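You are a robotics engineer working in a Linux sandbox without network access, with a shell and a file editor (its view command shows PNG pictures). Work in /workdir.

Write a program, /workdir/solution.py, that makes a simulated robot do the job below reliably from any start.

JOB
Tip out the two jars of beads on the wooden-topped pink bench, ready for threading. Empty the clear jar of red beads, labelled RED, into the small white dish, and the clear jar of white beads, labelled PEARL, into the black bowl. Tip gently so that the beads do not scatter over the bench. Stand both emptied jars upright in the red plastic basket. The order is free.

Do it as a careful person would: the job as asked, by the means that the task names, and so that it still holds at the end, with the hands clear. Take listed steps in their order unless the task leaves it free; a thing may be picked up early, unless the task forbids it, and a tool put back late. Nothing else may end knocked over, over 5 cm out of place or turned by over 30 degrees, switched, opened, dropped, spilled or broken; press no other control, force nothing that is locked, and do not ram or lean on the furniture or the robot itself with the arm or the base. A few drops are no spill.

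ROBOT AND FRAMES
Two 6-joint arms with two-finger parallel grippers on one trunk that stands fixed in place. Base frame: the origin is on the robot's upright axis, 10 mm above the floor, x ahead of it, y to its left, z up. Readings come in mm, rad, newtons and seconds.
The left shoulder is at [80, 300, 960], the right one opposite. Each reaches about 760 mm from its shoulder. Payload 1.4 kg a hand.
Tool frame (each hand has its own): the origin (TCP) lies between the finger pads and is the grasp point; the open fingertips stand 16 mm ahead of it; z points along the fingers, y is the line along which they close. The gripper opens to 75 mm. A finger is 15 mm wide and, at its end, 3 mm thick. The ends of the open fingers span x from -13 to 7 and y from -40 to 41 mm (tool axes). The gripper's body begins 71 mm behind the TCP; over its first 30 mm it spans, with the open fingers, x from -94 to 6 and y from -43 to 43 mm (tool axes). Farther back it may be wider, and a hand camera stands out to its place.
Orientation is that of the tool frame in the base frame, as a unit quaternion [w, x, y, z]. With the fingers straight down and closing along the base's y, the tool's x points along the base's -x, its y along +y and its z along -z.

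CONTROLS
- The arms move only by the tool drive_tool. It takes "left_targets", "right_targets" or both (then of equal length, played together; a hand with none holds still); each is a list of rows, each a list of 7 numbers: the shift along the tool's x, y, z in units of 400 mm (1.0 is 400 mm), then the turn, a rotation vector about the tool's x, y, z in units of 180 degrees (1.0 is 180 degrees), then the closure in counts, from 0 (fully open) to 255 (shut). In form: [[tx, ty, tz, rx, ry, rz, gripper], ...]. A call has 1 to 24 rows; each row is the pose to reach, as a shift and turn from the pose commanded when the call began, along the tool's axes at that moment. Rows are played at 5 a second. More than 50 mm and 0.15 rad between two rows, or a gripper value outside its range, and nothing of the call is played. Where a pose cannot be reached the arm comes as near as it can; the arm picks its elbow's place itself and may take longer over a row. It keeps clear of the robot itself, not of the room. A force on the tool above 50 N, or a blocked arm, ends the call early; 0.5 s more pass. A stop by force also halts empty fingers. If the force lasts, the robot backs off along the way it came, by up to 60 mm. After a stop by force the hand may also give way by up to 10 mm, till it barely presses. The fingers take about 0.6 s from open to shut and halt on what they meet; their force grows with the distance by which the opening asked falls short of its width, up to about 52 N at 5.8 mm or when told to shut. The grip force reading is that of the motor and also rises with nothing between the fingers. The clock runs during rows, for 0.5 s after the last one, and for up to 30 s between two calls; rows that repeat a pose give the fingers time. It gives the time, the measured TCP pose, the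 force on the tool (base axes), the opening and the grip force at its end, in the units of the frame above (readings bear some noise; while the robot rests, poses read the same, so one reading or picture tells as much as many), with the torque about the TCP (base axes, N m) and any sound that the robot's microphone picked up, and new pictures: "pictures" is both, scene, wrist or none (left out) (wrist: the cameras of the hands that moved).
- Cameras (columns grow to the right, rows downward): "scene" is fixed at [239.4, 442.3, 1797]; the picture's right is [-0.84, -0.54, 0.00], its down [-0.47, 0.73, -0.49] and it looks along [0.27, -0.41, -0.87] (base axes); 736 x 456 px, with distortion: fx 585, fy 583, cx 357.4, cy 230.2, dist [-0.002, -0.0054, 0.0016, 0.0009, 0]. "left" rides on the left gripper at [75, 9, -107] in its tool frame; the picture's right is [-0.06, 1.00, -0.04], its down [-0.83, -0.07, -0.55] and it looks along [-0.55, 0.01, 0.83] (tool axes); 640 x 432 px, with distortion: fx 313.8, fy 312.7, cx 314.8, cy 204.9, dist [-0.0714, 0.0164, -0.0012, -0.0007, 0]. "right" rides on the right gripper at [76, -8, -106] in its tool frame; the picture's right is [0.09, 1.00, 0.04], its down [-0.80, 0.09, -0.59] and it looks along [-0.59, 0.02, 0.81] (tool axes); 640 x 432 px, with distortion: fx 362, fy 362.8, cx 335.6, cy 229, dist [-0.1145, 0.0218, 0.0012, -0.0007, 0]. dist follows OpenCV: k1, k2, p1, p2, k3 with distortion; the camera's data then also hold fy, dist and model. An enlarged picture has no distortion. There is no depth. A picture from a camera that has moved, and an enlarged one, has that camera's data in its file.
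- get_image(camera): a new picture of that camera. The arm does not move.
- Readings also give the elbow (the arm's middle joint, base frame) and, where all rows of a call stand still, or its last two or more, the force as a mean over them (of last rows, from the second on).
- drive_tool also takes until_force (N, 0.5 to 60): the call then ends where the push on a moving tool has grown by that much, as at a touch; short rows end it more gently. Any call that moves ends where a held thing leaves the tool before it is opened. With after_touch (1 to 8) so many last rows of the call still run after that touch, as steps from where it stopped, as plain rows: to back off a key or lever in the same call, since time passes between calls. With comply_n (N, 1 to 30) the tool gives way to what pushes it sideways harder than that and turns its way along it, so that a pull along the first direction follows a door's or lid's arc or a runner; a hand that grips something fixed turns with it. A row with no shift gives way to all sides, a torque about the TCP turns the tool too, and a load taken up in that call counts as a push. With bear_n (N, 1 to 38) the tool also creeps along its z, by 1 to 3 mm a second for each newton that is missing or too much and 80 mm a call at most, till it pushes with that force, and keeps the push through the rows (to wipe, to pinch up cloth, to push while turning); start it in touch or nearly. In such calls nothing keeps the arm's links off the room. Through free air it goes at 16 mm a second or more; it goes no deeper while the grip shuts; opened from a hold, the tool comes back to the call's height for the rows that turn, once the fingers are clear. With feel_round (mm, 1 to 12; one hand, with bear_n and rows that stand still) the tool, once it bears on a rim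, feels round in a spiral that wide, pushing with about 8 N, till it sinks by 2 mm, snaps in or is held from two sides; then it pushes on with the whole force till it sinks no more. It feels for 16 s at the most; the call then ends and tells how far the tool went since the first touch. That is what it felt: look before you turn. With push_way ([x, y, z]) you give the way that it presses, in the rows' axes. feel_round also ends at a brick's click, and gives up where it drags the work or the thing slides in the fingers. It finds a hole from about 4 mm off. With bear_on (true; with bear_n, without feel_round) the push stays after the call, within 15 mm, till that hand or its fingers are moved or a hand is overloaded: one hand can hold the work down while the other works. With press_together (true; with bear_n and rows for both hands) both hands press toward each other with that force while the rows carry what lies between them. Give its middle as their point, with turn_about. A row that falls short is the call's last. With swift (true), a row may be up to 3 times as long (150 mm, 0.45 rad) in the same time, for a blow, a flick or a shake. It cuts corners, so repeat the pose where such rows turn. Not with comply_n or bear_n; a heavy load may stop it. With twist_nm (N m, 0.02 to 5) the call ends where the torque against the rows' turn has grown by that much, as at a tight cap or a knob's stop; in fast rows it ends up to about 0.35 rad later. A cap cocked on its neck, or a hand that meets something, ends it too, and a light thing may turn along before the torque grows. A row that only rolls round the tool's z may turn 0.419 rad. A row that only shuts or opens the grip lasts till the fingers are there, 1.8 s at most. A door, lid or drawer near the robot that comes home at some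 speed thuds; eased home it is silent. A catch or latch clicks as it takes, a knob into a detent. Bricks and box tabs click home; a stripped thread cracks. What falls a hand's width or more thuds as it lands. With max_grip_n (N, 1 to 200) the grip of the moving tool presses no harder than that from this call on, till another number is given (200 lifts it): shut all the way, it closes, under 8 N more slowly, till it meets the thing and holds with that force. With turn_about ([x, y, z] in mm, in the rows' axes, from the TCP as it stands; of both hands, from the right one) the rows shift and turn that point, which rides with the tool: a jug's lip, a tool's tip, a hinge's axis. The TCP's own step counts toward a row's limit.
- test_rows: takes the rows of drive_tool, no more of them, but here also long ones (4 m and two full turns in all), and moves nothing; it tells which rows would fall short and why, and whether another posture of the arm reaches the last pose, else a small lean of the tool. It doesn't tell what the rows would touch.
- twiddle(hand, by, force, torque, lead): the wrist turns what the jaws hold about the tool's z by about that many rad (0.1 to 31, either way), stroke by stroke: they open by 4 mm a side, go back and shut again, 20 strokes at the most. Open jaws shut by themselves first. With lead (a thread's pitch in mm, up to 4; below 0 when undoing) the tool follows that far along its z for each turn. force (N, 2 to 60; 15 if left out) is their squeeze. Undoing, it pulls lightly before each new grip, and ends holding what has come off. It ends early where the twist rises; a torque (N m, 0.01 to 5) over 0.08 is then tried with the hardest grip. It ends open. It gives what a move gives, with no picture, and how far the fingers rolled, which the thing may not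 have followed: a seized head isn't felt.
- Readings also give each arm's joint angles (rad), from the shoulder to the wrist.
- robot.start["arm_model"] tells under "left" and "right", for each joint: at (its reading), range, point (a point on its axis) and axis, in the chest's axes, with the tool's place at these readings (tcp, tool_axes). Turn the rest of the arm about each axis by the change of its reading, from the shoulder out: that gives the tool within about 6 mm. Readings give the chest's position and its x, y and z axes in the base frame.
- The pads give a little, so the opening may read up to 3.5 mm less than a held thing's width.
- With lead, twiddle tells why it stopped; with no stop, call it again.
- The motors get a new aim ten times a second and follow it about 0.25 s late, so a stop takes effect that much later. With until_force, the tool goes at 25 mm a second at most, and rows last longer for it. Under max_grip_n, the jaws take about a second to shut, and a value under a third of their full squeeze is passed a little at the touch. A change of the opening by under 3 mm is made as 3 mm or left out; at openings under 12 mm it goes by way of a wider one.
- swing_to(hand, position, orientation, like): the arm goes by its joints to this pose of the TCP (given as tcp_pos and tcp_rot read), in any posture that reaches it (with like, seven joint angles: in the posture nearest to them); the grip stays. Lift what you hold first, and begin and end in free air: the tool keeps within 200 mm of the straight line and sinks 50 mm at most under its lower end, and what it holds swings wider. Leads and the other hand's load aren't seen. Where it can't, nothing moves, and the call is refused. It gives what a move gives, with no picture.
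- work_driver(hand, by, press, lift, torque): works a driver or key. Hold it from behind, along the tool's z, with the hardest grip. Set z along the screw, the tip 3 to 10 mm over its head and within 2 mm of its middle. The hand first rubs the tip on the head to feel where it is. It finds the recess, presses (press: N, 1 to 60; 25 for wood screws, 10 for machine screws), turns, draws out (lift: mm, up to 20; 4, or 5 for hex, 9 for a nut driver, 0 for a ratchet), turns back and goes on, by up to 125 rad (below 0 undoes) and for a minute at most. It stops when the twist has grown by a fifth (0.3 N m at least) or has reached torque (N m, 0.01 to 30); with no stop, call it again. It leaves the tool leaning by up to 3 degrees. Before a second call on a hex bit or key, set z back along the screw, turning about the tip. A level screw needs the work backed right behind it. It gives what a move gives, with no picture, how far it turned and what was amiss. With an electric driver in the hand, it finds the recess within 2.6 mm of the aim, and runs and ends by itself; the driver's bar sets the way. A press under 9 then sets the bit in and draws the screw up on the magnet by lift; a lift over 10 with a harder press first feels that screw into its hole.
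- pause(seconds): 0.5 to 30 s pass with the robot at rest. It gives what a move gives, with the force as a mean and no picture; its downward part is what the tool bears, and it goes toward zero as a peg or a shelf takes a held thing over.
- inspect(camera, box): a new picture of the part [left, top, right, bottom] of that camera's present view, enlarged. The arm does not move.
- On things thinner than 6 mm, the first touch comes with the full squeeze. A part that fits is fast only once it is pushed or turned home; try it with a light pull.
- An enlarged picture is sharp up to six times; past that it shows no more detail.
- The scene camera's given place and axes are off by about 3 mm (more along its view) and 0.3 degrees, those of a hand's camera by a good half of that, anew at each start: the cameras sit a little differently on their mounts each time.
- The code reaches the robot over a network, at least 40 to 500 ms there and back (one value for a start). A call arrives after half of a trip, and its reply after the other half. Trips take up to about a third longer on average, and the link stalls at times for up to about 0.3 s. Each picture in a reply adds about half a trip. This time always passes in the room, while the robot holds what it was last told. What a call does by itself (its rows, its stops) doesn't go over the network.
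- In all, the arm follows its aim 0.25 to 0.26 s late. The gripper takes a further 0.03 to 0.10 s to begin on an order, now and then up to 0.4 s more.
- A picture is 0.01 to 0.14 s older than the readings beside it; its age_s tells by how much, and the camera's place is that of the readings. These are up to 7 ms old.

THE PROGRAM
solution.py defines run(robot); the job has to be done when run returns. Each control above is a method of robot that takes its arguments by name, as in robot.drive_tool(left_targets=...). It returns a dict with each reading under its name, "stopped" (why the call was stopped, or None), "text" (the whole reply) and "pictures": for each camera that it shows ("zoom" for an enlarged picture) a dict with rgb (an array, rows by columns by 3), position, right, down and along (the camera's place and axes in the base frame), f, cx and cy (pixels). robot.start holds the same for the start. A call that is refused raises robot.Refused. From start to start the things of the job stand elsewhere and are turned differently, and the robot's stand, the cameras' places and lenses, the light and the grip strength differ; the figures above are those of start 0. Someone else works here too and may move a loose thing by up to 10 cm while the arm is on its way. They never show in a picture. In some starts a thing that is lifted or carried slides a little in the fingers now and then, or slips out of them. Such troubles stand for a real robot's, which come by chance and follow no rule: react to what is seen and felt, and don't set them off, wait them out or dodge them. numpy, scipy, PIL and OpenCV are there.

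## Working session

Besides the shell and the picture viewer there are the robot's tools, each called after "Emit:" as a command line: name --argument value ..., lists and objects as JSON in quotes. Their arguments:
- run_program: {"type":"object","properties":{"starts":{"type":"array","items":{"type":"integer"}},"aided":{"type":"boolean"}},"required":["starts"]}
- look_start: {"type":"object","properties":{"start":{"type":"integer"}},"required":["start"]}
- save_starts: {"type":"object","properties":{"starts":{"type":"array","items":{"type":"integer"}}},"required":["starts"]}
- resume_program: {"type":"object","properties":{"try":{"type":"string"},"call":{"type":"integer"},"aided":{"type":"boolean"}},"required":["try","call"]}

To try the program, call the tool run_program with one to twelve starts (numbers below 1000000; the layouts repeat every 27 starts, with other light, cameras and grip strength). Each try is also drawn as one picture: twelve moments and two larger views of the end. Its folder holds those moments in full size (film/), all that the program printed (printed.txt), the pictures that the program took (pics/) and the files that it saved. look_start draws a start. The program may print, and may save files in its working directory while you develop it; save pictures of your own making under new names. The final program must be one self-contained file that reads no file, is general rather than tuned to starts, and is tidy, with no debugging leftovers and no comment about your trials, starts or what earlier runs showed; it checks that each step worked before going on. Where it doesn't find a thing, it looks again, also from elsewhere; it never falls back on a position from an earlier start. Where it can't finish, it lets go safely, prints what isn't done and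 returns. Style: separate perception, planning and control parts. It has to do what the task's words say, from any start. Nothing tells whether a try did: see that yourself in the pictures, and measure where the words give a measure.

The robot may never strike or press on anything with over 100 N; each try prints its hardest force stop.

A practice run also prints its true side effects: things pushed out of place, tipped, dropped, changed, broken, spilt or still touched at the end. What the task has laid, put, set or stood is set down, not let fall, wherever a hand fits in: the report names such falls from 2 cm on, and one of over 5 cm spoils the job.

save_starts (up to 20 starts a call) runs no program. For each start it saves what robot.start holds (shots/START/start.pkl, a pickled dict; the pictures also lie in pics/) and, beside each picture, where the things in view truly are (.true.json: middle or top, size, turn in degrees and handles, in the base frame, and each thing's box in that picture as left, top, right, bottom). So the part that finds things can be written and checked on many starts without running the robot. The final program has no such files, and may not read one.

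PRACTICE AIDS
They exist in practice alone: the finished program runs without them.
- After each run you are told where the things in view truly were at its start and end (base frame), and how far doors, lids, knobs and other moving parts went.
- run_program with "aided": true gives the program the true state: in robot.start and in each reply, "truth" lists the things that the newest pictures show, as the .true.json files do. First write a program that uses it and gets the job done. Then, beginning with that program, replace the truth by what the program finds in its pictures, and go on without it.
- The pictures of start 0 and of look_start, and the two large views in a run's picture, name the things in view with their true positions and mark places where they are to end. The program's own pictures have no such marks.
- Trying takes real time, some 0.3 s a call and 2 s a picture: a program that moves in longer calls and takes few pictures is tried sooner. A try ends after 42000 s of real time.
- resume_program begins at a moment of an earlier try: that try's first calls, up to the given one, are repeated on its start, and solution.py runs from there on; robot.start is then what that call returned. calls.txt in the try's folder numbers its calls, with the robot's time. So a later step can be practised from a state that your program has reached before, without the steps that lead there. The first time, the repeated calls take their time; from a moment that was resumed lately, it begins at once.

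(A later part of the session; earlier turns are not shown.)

```bash
cd /workdir && ls && ls runs && cat runs/009_start0/dbg.txt | head -150
```

```text
__pycache__
build.sh
dev
parts
pics
runs
shots
solution.py
start0
003_start0
004_start0
004_start17
004_start9
005_start0
006_start0
007_start0
007_start5
008_start55
008_start56
008_start57
008_start58
008_start64
008_start66
008_start68
008_start69
008_start74
008_start75
008_start76
008_start78
009_start0
   1 route 40.0 [41. 28.] 2
   8 route 40.0 [41. 28.] 2
  17 route 40.0 [28. 75.] 2
  24 route 40.0 [ 75. 119.] 2
  29 route 40.0 [119.  58.] 2
  40 route 40.0 [58. 39.] 11
  52 route 40.0 [39. 65.] 7
  58 route 40.0 [61. 59.] 2
  63 route 40.0 [59. 65.] 2
  68 route 40.0 [65. 28.] 2
  76 route 40.0 [28. 36.] 9
  88 route 40.0 [36. 78.] 6
  94 route 40.0 [78. 34.] 2
  97 route 40.0 [34. 35.] 5
 106 route 40.0 [35. 45.] 4
 112 route 40.0 [50. 74.] 8
 122 route 40.0 [74. 75.] 2
 129 black bowl 0.78 [496.96  26.8  837.74   0.  ]
 130 white dish 0.79 [387.43 139.93 839.01   0.  ]
 131 red basket 0.79 [ 453.67 -221.75  834.54    2.97]
 132 jar 0.64 [649.64  24.08 836.65   0.  ]
 132 jar 0.49 [815.52 193.04 832.79   0.  ]
 134 edges [0.7  0.36 0.84 0.14] 357.86079235080445 [-333.37  587.17]
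 135 [('black bowl', array([496.43,  24.88, 838.18]), array([48.47,  5.64, 54.74])), ('white dish', array([385.57, 139.05, 838.18]), array([44.38,  7.3 , 42.08])), ('red basket', array([ 447.8 , -219.7 ,  838.18]), array([ 87.51, 130.52,  58.89])), ('RED jar', array([646.44,  26.91, 838.18]), array([34.38,  2.34, 98.19])), ('PEARL jar', array([808.05, 194.12, 838.18]), array([33.81,  0.39, 96.12]))] [np.float32(0.21528812), np.float32(0.026047995)]
 143 STEP 40 RED jar pick l 0.16 p25 h76 s0 r641 y-12 @646,27
 143 route 40.0 [79. 31.] 2
 167 route 40.0 [36. 22.] 2
 175   snap 0 43
 175   recheck black bowl 0.33
 175      else 0.33 [ 0.07 -1.24  0.   -0.  ]
 175   recheck white dish 0.04
 175      else 0.28 [-106.23   80.24    0.     -0.  ]
 175   recheck red basket 0.83
 175   recheck RED jar 0.51
 175   recheck PEARL jar 0.64
 181   snap 1 46
 181   recheck black bowl 0.49
 181   recheck white dish 0.13
 181      else 0.29 [-98.71  90.52   0.    -0.  ]
 181   recheck red basket 0.85
 181   recheck RED jar 0.49
 181   recheck PEARL jar 0.63
 182   servo [ 2.45 -2.93  0.  ] in tool [[-12.91  -2.11  59.51]]
 185   servo [-2.7   3.41  0.  ] in tool [[-4.05  0.66 26.77]]
 189   snap 2 50
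 189   at [ 0.08  0.45 75.51] [-0.  0. 76.]
 194   grip 69.9
 200   snap 3 53
 201 STEP 54 RED jar pour l 0.13 p25 h75 s0 [240.   0.][]
 201 route 40.0 [19. 33.] 9
 216   snap 4 56
 216   recheck black bowl 0.16
 216      else 0.16 [-0.41 -0.42  0.   -0.  ]
 216   recheck white dish 0.3
 217      else 0.29 [ 0.93  1.82  0.   -0.  ]
 217   recheck red basket 0.62
 217   recheck PEARL jar 0.75
 230   snap 5 59
 230   recheck black bowl 0.74
 230   recheck white dish 0.27
 230      else 0.42 [60.78 63.39  0.   -0.  ]
 230   recheck red basket 0.84
 230   recheck PEARL jar 0.73
 243   snap 6 62
 243   recheck black bowl 0.75
 243   recheck white dish 0.41
 243      else 0.4 [-0.5   0.11  0.   -0.  ]
 243   recheck red basket 0.88
 243   recheck PEARL jar 0.74
 284   snap 7 68
 305   snap 8 72
 306 STEP 73 RED jar stow l 0.05 p25 h75 s0 r606 y-12 @457,-163
 306 route 40.0 [32. 41.] 5
 327   snap 9 76
 327   recheck black bowl 0.86
 327   recheck white dish 0.19
 327      else 0.29 [-120.94   33.42    0.     -0.  ]
 327   recheck red basket 0.33
 327      else 0.39 [ 2.9  -1.96  0.   -3.14]
 327   recheck PEARL jar 0.74
 336   snap 10 79
 336   recheck black bowl 0.83
 336   recheck white dish 0.18
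 336      else 0.31 [-121.15   30.99    0.     -0.  ]
 336   recheck red basket 0.62
 336   recheck PEARL jar 0.73
 348   down [2.94 0.96 4.06]
 349   snap 11 82
 359   snap 12 86
 359   recheck black bowl 0.83
 359   recheck white dish 0.17
 359      else 0.32 [-118.71   69.14    0.     -0.  ]
 359   recheck red basket 0.69
 359   recheck RED jar 0.14
 359      else 0.04 [120.53 -43.77   0.     0.  ]
 359   recheck PEARL jar 0.73
 363 STEP 87 PEARL jar pick l 0.53 p15 h86 s0 r749 y-0 @808,194
 363 route 40.0 [22. 22.] 4
 376   snap 13 89
 376   recheck black bowl 0.86
 376   recheck white dish 0.01
 376      else 0.12 [-102.37  -81.37    0.     -0.  ]
 376   recheck red basket 0.83
 376   recheck RED jar 0.83
 376   recheck PEARL jar 0.68
 383   snap 14 92
 383   recheck black bowl 0.86
 383   recheck white dish 0.17
 383      else 0.17 [ -8.59 -22.82   0.    -0.  ]
 383   recheck red basket 0.84
 383   recheck RED jar 0.83
 383   recheck PEARL jar 0.35
 383      else 0.35 [ 0.78  1.24  0.   -0.  ]
 383   servo [-4.22  2.5   0.  ] in tool [[ 1.84  2.7  52.79]]
 387   servo [-0.44 -0.1   0.  ] in tool [[-0.72  0.55 31.03]]
 391   snap 15 96
 391   at [-0.28  0.35 87.34] [-0.  0. 86.]
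 396   grip 69.3
 401   snap 16 99
 405 STEP 100 PEARL jar pour l 0.28 p15 h87 s-0 [240.  18.][]
 405 route 40.0 [19. 31.] 17
 433   snap 17 103
 433   recheck black bowl 0.54
 433   recheck white dish 0.01
 434      else 0.07 [-93.13 -84.53   0.    -0.  ]
 434   recheck red basket 0.86
 434   recheck RED jar 0.67
 450   snap 18 107
 450   recheck black bowl 0.05
 450      else 0.04 [-17.96  47.22   0.    -0.  ]
 450   recheck white dish 0.22
 450      else 0.35 [12.29  8.83  0.   -0.  ]
 450   recheck red basket 0.43
 450      else 0.42 [ 4.9  -2.77  0.   -3.17]
 450   recheck RED jar 0.59
 463   snap 19 110
 463   recheck black bowl 0.09
 463      else 0.11 [-17.18  33.96   0.    -0.  ]
 463   recheck white dish 0.2
 464      else 0.36 [-120.1    54.01    0.     -0.  ]
 464   recheck red basket 0.82
 464   recheck RED jar 0.58
 501   snap 20 116
 520   snap 21 120
 522 STEP 121 PEARL jar stow l 0.09 p15 h87 s-0 r680 y12 @403,-290
 522 route 40.0 [27. 24.] 6
 537   snap 22 123
 537   recheck black bowl 0.79
 537   recheck white dish 0.15
 538      else 0.31 [-121.16   33.9     0.     -0.  ]
```

View /workdir/runs/009_start0/film.png

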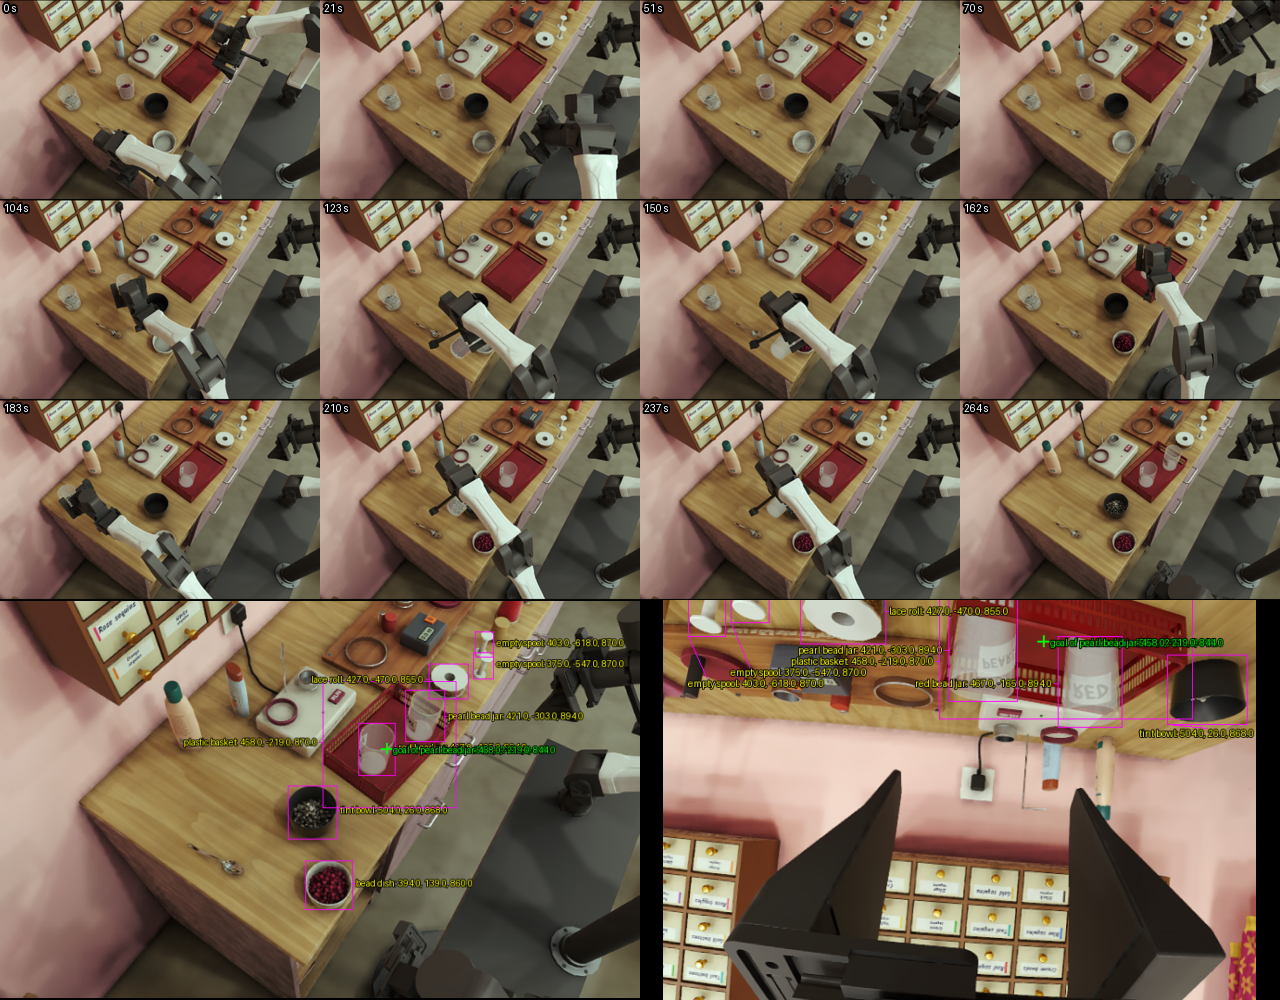

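```bash
cd /workdir && wc -l parts/*.py && cat build.sh dev/harness.py parts/a_model.py parts/b1_views.py
```

```text
  260 parts/a_model.py
  121 parts/b1_views.py
  181 parts/b2_things.py
  124 parts/b3_fit.py
  102 parts/b4_bench.py
   72 parts/b5_survey.py
  194 parts/c1_world.py
  145 parts/c2_plan.py
  131 parts/d_control.py
  202 parts/e_job.py
 1532 total
#!/bin/bash
cd /workdir
if [ "$1" = final ]; then cat parts/*.py | grep -v '#dbg$' > solution.py; else cat parts/*.py $1 dev/harness.py > solution.py; fi
python3 -m py_compile solution.py && wc -l solution.py
import pickle, time, traceback
np.set_printoptions(suppress=True, linewidth=220, precision=2)
_LOG = None
_T0 = time.time()
def say(*a):
    print('%4d' % (time.time() - _T0), *a, file=_LOG, flush=True)
class Rec:
    def __init__(s, robot): s.r = robot; s.log = [('start', {}, robot.start)]; s.start = robot.start; s.Refused = robot.Refused
    def __getattr__(s, n):
        def f(**k):
            r = getattr(s.r, n)(**k); s.log.append((n, k, r)); return r
        return f
if 'run' in globals():
    _run = run
    def run(robot):
        global _LOG, REC
        _LOG = open('dbg.txt', 'w'); REC = robot = Rec(robot)
        try: _run(robot)
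        except Exception: say(traceback.format_exc()); print('CRASH', traceback.format_exc()[-300:])
        finally: pickle.dump(robot.log, open('log.pkl', 'wb'))
_N = [0]
def snap(job, views):
    """Save the job's beliefs and the raw pictures of the latest views."""
    import copy
    pics = [(c, p, r.get('truth')) for n, k, r in REC.log[-len(views):] for c, p in r['pictures'].items()]
    d = dict(pics=pics, things=[(t.name, t.foot, t.place.value.copy(), t.size.value.copy()) for t in job.survey.things], held=job.held and job.held.name, grasp=job.grasp,
             hand=job.arm and job.arm.hand, postures={h: a.posture for h, a in job.arms.items()}, errors={h: a.model.error.copy() for h, a in job.arms.items()}, scene=job.scene_error.value.copy(), call=len(REC.log), where=[f.name for f in traceback.extract_stack()[-4:-1]])
    pickle.dump(d, open('snap%02d.pkl' % _N[0], 'wb')); say('  snap', _N[0], len(REC.log) - 1); _N[0] += 1
def describe(s, m):
    g = s.grasp; d = '%s %s %.2f' % (s.action, s.hand[0], s.risk) + ' p%.0f h%.0f s%.0f' % (np.degrees(np.arcsin(-g[2, 2])), g[2, 3], -g[0, 3])
    if s.action == 'pour': return d + ' ' + str(s.target[:2] / DEG) + str(s.target[2:])
    r = s.target[:3, 3] - m.origin
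    return d + ' r%.0f y%.0f' % (norm(r[:2]), (bearing(s.target[:3, 0]) - bearing(r)) / DEG) + ' @%.0f,%.0f' % tuple(s.target[:2, 3])
"""Tip the two jars of beads into their dishes and stand the jars in the basket.

Perception  surveys the bench with all cameras, calibrates the arms against the
            pictures, finds the things of the job and maps everything else.
Planning    searches grasps, pours, places and paths for the best clearance.
Control     makes the soft arms follow those paths.
Job         runs the steps, looks again before each one and checks it afterwards.

Units are mm and rad, in the base frame; poses are 4 x 4 matrices.
"""
from dataclasses import dataclass, replace
from functools import cached_property
from itertools import combinations, product

import cv2
import numpy as np
from scipy import ndimage
from scipy.spatial.transform import Rotation

DEG = np.pi / 180
UP = np.array([0.0, 0.0, 1.0])
HANDS = ("left", "right")


class StepFailed(Exception):
    """A step could not be done, or its check did not pass."""


# ------------------------------------------------------------------ geometry

def norm(vectors):
    return np.sqrt((np.asarray(vectors) ** 2).sum(-1))


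def unit(vectors):
    return vectors / np.maximum(norm(vectors), 1e-9)[..., None]


def stack(*coordinates):
    return np.stack(np.broadcast_arrays(*coordinates), -1).astype(float)


def level(heading):
    """The horizontal unit vector with this heading."""
    return stack(np.cos(heading), np.sin(heading), 0.0)


def bearing(vectors):
    return np.arctan2(vectors[..., 1], vectors[..., 0])


def rot(axis, angle):
    """Rotation matrices about the x, y or z axis (0, 1 or 2)."""
    matrix = np.zeros(np.shape(angle) + (3, 3))
    i, j = (axis + 1) % 3, (axis + 2) % 3
    matrix[..., axis, axis] = 1
    matrix[..., i, i] = matrix[..., j, j] = np.cos(angle)
    matrix[..., j, i] = np.sin(angle)
    matrix[..., i, j] = -matrix[..., j, i]
    return matrix


def from_rotvec(vector):
    return Rotation.from_rotvec(vector).as_matrix()


def to_rotvec(matrix):
    return Rotation.from_matrix(matrix).as_rotvec()


def pose(rotation, position):
    matrix = np.zeros(np.broadcast_shapes(np.shape(rotation)[:-2], np.shape(position)[:-1]) + (4, 4))
    matrix[..., :3, :3], matrix[..., :3, 3], matrix[..., 3, 3] = rotation, position, 1
    return matrix


def shifted(poses, shift):
    return pose(poses[..., :3, :3], poses[..., :3, 3] + shift)


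def inverse(poses):
    return np.linalg.inv(poses)


def apply(poses, points):
    """Points (n x 3) given in the frames of the poses, in the outer frame."""
    return points @ np.swapaxes(poses[..., :3, :3], -1, -2) + poses[..., None, :3, 3]


def straight(start, end, count=24):
    """Poses along the straight line between two poses."""
    share = np.linspace(0, 1, count)[:, None]
    turn = to_rotvec(start[:3, :3].T @ end[:3, :3])
    return pose(start[:3, :3] @ from_rotvec(share * turn), (1 - share) * start[:3, 3] + share * end[:3, 3])


def circle(radius, height, count):
    return radius * level(np.arange(count) * 2 * np.pi / count) + height * UP


def grid(*axes):
    """All combinations of the values, one axis of the result for each."""
    return stack(*np.meshgrid(*axes, indexing="ij"))


class Estimate:
    """Numbers that are fitted to the pictures, with the mean and the spread expected of them."""

    def __init__(self, mean, spread):
        self.mean, self.spread = np.array(mean, float), np.array(spread, float)
        self.value = self.mean.copy()


# --------------------------------------------------------------- robot model

class ArmModel:
    """Kinematics, shape and reading errors of one arm.

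    A posture is the six true joint angles; the motors read slightly different ones.
    """

    # Joint offsets, sag per N m of weight, shift of the arm, turn and shift of the camera.
    ERROR_MEAN = np.r_[np.zeros(6), np.array([0, 0.07, 0.05, 0.32, 0.95, 0]) * DEG, np.zeros(9)]
    ERROR_SPREAD = np.r_[np.array([0.5, 0.7, 1, 3, 2, 3, 0, 0.03, 0.04, 0.1, 0.4, 0]) * DEG,
                         [10] * 3, [0.2 * DEG] * 3, [2] * 3]
    LINK_RADII = np.array([38, 38, 40, 45, 38, 38, 38, 38, 38, 38])

    def __init__(self, start, hand):
        data = start["arm_model"][hand]
        self.hand = hand
        self.side = np.sign(data["axis"][0][2])
        points = np.array(data["point"]) + start["chest position"]
        tcp = np.array(data["tcp"]) + start["chest position"]
        at = self.motor_angles(data["at"])
        self.base = np.r_[points[0, :2], points[1, 2]]
        self.shoulder = norm(points[1, :2] - points[0, :2])
        self.upper, self.fore = norm(points[3] - points[1]), norm(points[4] - points[3])
        forearm = rot(2, -at[0]) @ (points[4] - points[3])
        self.crank = at[1] + at[2] - np.arctan2(forearm[0], forearm[2])
        wrist_axes = rot(2, at[0]) @ rot(1, at[1:4].sum())
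        self.wrist = (points[5] - points[4]) @ wrist_axes[:, 2]
        tool_axes = wrist_axes @ rot(0, at[4]) @ rot(2, at[5])
        self.tool = tool_axes.T @ (tcp - points[4] - self.wrist * wrist_axes[:, 2])
        self.low, self.high = np.sort([self.motor_angles(end) for end in np.transpose(data["range"])], 0)
        self.low[2] = self.crank + 0.12  # the elbow stays bent
        self.calibration = Estimate(self.ERROR_MEAN, self.ERROR_SPREAD)
        self.error = self.calibration.value
        self.mount = inverse(self.tool_reading(start)) @ camera_pose(start["pictures"][hand])
        self.hand_spheres = self._hand_spheres()

    def _hand_spheres(self):
        """Spheres (x, y, z, radius) in the tool frame that cover the open hand and its camera."""
        finger = [(0, 12, 4), (-2, 4, 5), (-10, -2, 5), (0, -8, 7), (-18, -14, 7), (-4, -24, 10), (-32, -28, 9),
                  (-20, -38, 12), (-7, -46, 14), (-50, -42, 10), (-8, -62, 15), (-32, -60, 15), (-56, -62, 14),
                  (-82, -64, 13)]
        spheres = [(x, side * (37 + r), z, r) for x, z, r in finger for side in (1, -1)]
        spheres += [(x, y, -80, 19) for x in (-78, -44, -10) for y in (26, -26)]
        spheres += [(-76, 0, -92, 22), (-12, 0, -80, 19)] + [(-44, 0, z, 31) for z in (-100, -125, -150, -175)]
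        camera = self.mount[:3, 3] - 21 * self.mount[:3, 2]
        spheres += [(*point, 9) for point in np.linspace([-5, 0, -128], camera, 7)[:-1]] + [(*camera, 16)]
        return np.array(spheres, float)

    def motor_angles(self, joints):
        """The robot's seven readings as six angles that turn alike on both arms."""
        return np.array([self.side * joints[0], joints[1], joints[3], joints[4],
                         self.side * (joints[5] - np.pi / 2), self.side * joints[6]])

    def tool_reading(self, reply):
        w, x, y, z = reply[f"{self.hand}_tcp_rot"]
        return pose(Rotation.from_quat([x, y, z, w]).as_matrix(), reply[f"{self.hand}_tcp_pos"])

    def _chain(self, angles):
        """Tool pose, the points shoulder, elbow, wrist and knuckle, and the wrist's axes."""
        outward = level(angles[..., 0])
        leans = (angles[..., 1], angles[..., 1] + angles[..., 2] - self.crank, angles[..., 1:4].sum(-1))
        points = [self.base + self.shoulder * outward]
        for length, lean in zip((self.upper, self.fore, self.wrist), leans):
            points.append(points[-1] + length * (np.sin(lean)[..., None] * outward + np.cos(lean)[..., None] * UP))
        wrist_axes = rot(2, angles[..., 0]) @ rot(1, leans[2])
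        axes = wrist_axes @ rot(0, angles[..., 4]) @ rot(2, angles[..., 5])
        return pose(axes, points[-1] + axes @ self.tool), points, wrist_axes

    def nominal(self, angles):
        """The tool pose that the robot itself reckons from these motor angles."""
        return self._chain(angles)[0]

    def jacobian(self, angles):
        """Tool shift (3 rows) and turn (3 rows) for each joint's turn."""
        here, there = self.nominal(angles), self.nominal(angles + 1e-4 * np.eye(6))
        return 1e4 * np.c_[there[:, :3, 3] - here[:3, 3], to_rotvec(there[:, :3, :3] @ here[:3, :3].T)].T

    def weight_torque(self, angles, load=0.0):
        """Joint torques (N m) from the arm's own weight and a load (N) at the tool."""
        def energy(at):
            tool, points, _ = self._chain(at)
            hand = apply(tool, np.array([[-44.0, 0, -100]]))[..., 0, :]
            weights = zip((12.3, 7.1, 6.1, 5.9, load), (*points[1:], hand, tool[..., :3, 3]))
            return sum(newtons * point[..., 2] / 1000 for newtons, point in weights)
        return 1e4 * (energy(angles)[..., None] - energy(angles[..., None, :] + 1e-4 * np.eye(6)))

    def misreading(self, angles, load=0.0):
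        """True joint angles less motor angles."""
        return self.error[:6] + self.error[6:12] * self.weight_torque(angles, load)

    @property
    def origin(self):
        return self.base + self.error[12:15]

    @property
    def mount_error(self):
        return pose(from_rotvec(self.error[15:18]), self.error[18:21])

    def forward(self, postures):
        return shifted(self.nominal(postures), self.error[12:15])

    def solve(self, tools):
        """Postures for tool poses. Out of reach the elbow is straight, which has no leeway."""
        axes = tools[..., :3, :3]
        knuckle = tools[..., :3, 3] - axes @ self.tool - self.origin
        swing = bearing(knuckle)
        local = rot(2, -swing) @ axes
        lean = np.arctan2(local[..., 0, 2], local[..., 2, 2]) % (2 * np.pi)
        out = norm(knuckle[..., :2]) - self.shoulder - self.wrist * np.sin(lean)
        up = knuckle[..., 2] - self.wrist * np.cos(lean)
        cosine = (out ** 2 + up ** 2 - self.upper ** 2 - self.fore ** 2) / (2 * self.upper * self.fore)
        bend = np.arccos(np.clip(cosine, -1, 1))
        lift = np.arctan2(out, up) - np.arctan2(self.fore * np.sin(bend), self.upper + self.fore * np.cos(bend))
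        return stack(swing, lift, bend + self.crank, lean - lift - bend - self.crank,
                     np.arcsin(np.clip(-local[..., 1, 2], -1, 1)), np.arctan2(local[..., 1, 0], local[..., 1, 1]))

    def leeway(self, postures):
        """How far the postures are from the nearest joint limit."""
        angles = postures - self.error[:6] - self.error[6:12] * [0, 9, 6, 1, 0, 0]
        spare = np.minimum(angles - self.low, self.high - angles).min(-1)
        return np.minimum(spare, postures[..., 2] - self.low[2])

    def spheres(self, postures, carried):
        """Centres and radii of the spheres of the hand, of what it carries, and of the links."""
        tool, (shoulder, elbow, wrist, knuckle), wrist_axes = self._chain(postures)
        back = -wrist_axes[..., 0]
        links = [knuckle + 65 * back, (knuckle + wrist) / 2 + 35 * back, wrist]
        links += [elbow + share * (wrist - elbow) for share in (0, 0.2, 0.4, 0.6, 0.8)]
        links += [shoulder + share * (elbow - shoulder) for share in (0.6, 0.8)]
        riding = np.r_[self.hand_spheres, carried]
        centres = np.concatenate([apply(tool, riding[:, :3]), np.stack(links, -2)], -2)
        return centres + self.error[12:15], np.r_[riding[:, 3], self.LINK_RADII]

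    def upper_arm_distance(self, postures, points):
        """Distance of points from this arm's own base and upper arm."""
        shoulder, elbow = (point[..., None, :] + self.error[12:15] for point in self._chain(postures)[1][:2])
        along = np.clip(((points - shoulder) * (elbow - shoulder)).sum(-1) / self.upper ** 2, 0, 1)
        upper_arm = norm(points - shoulder - along[..., None] * (elbow - shoulder)) - 35
        offset = points - self.origin
        return np.minimum(upper_arm, np.hypot(norm(offset[..., :2]), np.maximum(offset[..., 2], 0)) - 50)


def camera_pose(picture):
    left, _, right = np.linalg.svd(np.c_[picture["right"], picture["down"], picture["along"]])
    return pose(left @ right, picture["position"])



# -------------------------------------------------------- perception: pictures

TO_TINT = np.float32([[1, 0, 0], [-1, -1, 1], [0, 1, 0]])  # from log RGB to redness, blueness and lightness
CONTRAST = np.float32([1.5, 1.5, 1.0])                     # how much a change of each makes an edge


def sample(image, pixels):
    """Bilinear samples of an image at pixels (... x 2); zero outside of it."""
    flat = pixels.reshape(-1, 2).astype(np.float32)
    padded = np.r_[flat, np.zeros((1024 - len(flat) % 1024, 2), np.float32)].reshape(-1, 1024, 2)
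    values = cv2.remap(image, padded, None, cv2.INTER_LINEAR)
    return values.reshape((-1,) + image.shape[2:])[:len(flat)].reshape(pixels.shape[:-1] + image.shape[2:])


def blur(image, width):
    return cv2.GaussianBlur(np.float32(image), (0, 0), width)


def ramp(values, zero, one):
    return np.clip((values - zero) / (one - zero), 0, 1)


class View:
    """A picture and its camera, whose pose depends on some estimates."""

    def __init__(self, picture, estimates):
        self.rgb, self.estimates = picture["rgb"], estimates
        self.pose = self.locate()
        self.focus = np.array([picture["f"], picture.get("fy", picture["f"])])
        self.centre = np.array([picture["cx"], picture["cy"]])
        self.distortion = np.array(picture.get("dist", np.zeros(5)), float)
        self.smooth = blur(self.rgb, 0.8) + 10
        self.tint = np.log(self.smooth) @ TO_TINT
        self.clear = np.zeros(self.rgb.shape[:2], np.float32)  # 1 where the robot hides nothing
        self.clear[3:-3, 3:-3] = 1

    def locate(self):
        raise NotImplementedError

    @property
    def eye(self):
        return self.pose[:3, 3]

    @cached_property
    def colours(self):
        """For each colour, how well each pixel has it (0 to 1)."""
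        redness, blueness, lightness = cv2.split(self.tint)
        red, wood = ramp(redness, 0.3, 0.55), ramp(blueness, -0.2, -0.34)
        pale = ramp(lightness, 4.1, 4.5) * (1 - wood) * ramp(blueness, 0.25, 0.1)
        return {"red": red * ramp(redness + blueness, 0.1, 0.3), "black": ramp(lightness, 4.5, 4.0) * (1 - red),
                "white": pale * ramp(redness, 0.25, 0.12), "milky": pale, "wood": wood * ramp(redness, 0.6, 0.45)}

    @cached_property
    def edges(self):
        """The direction of the edge at each pixel as a vector at twice its angle, of length 0 to 1."""
        across, down = (cv2.Sobel(self.tint * CONTRAST, -1, *order) / 8 for order in ((1, 0), (0, 1)))
        energy = (across ** 2 + down ** 2).sum(2) + 0.02 ** 2
        return blur(cv2.merge([(down ** 2 - across ** 2).sum(2) / energy, -2 * (across * down).sum(2) / energy]), 0.8)

    def project(self, points):
        return self.project_local((points - self.eye) @ self.pose[:3, :3])

    def project_local(self, points):
        depth = np.maximum(points[..., 2], 1e-3)
        x, y = np.clip(points[..., 0] / depth, -9, 9), np.clip(points[..., 1] / depth, -9, 9)
        k1, k2, p1, p2, k3 = self.distortion
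        r2 = np.minimum(x * x + y * y, 2.5)
        gain = 1 + r2 * (k1 + r2 * (k2 + r2 * k3))
        return self.centre + self.focus * stack(x * gain + 2 * p1 * x * y + p2 * (r2 + 2 * x * x),
                                                y * gain + 2 * p2 * x * y + p1 * (r2 + 2 * y * y))

    def rays(self, pixels):
        """Directions of the pixels in the camera's axes."""
        rays = np.tile(UP, pixels.shape[:-1] + (1,))
        for _ in range(10):
            rays[..., :2] += (pixels - self.project_local(rays)) / self.focus
        return unit(rays)

    def hide(self, centres, radii):
        """Mark the pixels that these spheres cover."""
        for centre, radius in zip(centres, radii):
            ray = centre - self.eye
            if ray @ self.pose[:3, 2] > radius:
                across = unit(np.cross(ray, self.pose[:3, 1]))
                axes = np.c_[across, np.cross(unit(ray), across), unit(ray)]
                outline = self.project(apply(pose(axes, centre), circle(radius, 0, 12)))
                cv2.fillPoly(self.clear, [np.int32(outline)], 0)


class SceneView(View):
    """A picture from the fixed camera, whose given pose is off by a small turn and shift."""

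    def __init__(self, picture, error):
        self.given, self.error = camera_pose(picture), error
        super().__init__(picture, [error])

    def locate(self):
        return pose(from_rotvec(self.error.value[:3]) @ self.given[:3, :3], self.given[:3, 3] + self.error.value[3:])


class HandView(View):
    """A picture from a hand's camera, whose pose follows from the arm's model and the play in its joints."""

    def __init__(self, picture, model, angles, link_angles, load):
        picture['state'] = (model.hand, angles, link_angles, load, model.error.copy())  #dbg
        self.model, self.angles = model, link_angles
        self.torque = model.weight_torque(angles, load)
        self.mount = inverse(model.nominal(angles)) @ camera_pose(picture)
        self.play = Estimate(np.zeros(6), np.array([0.12, 0.06, 0.06, 0.08, 0.1, 0.1]) * DEG)
        super().__init__(picture, [model.calibration, self.play])
        self.hide(apply(self.tool, model.hand_spheres[:, :3]), 1.25 * model.hand_spheres[:, 3] + 2)

    @property
    def tool(self):
        error = self.model.error
        return self.model.forward(self.angles + error[:6] + error[6:12] * self.torque + self.play.value)

    def locate(self):
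        return self.tool @ self.mount @ self.model.mount_error
```

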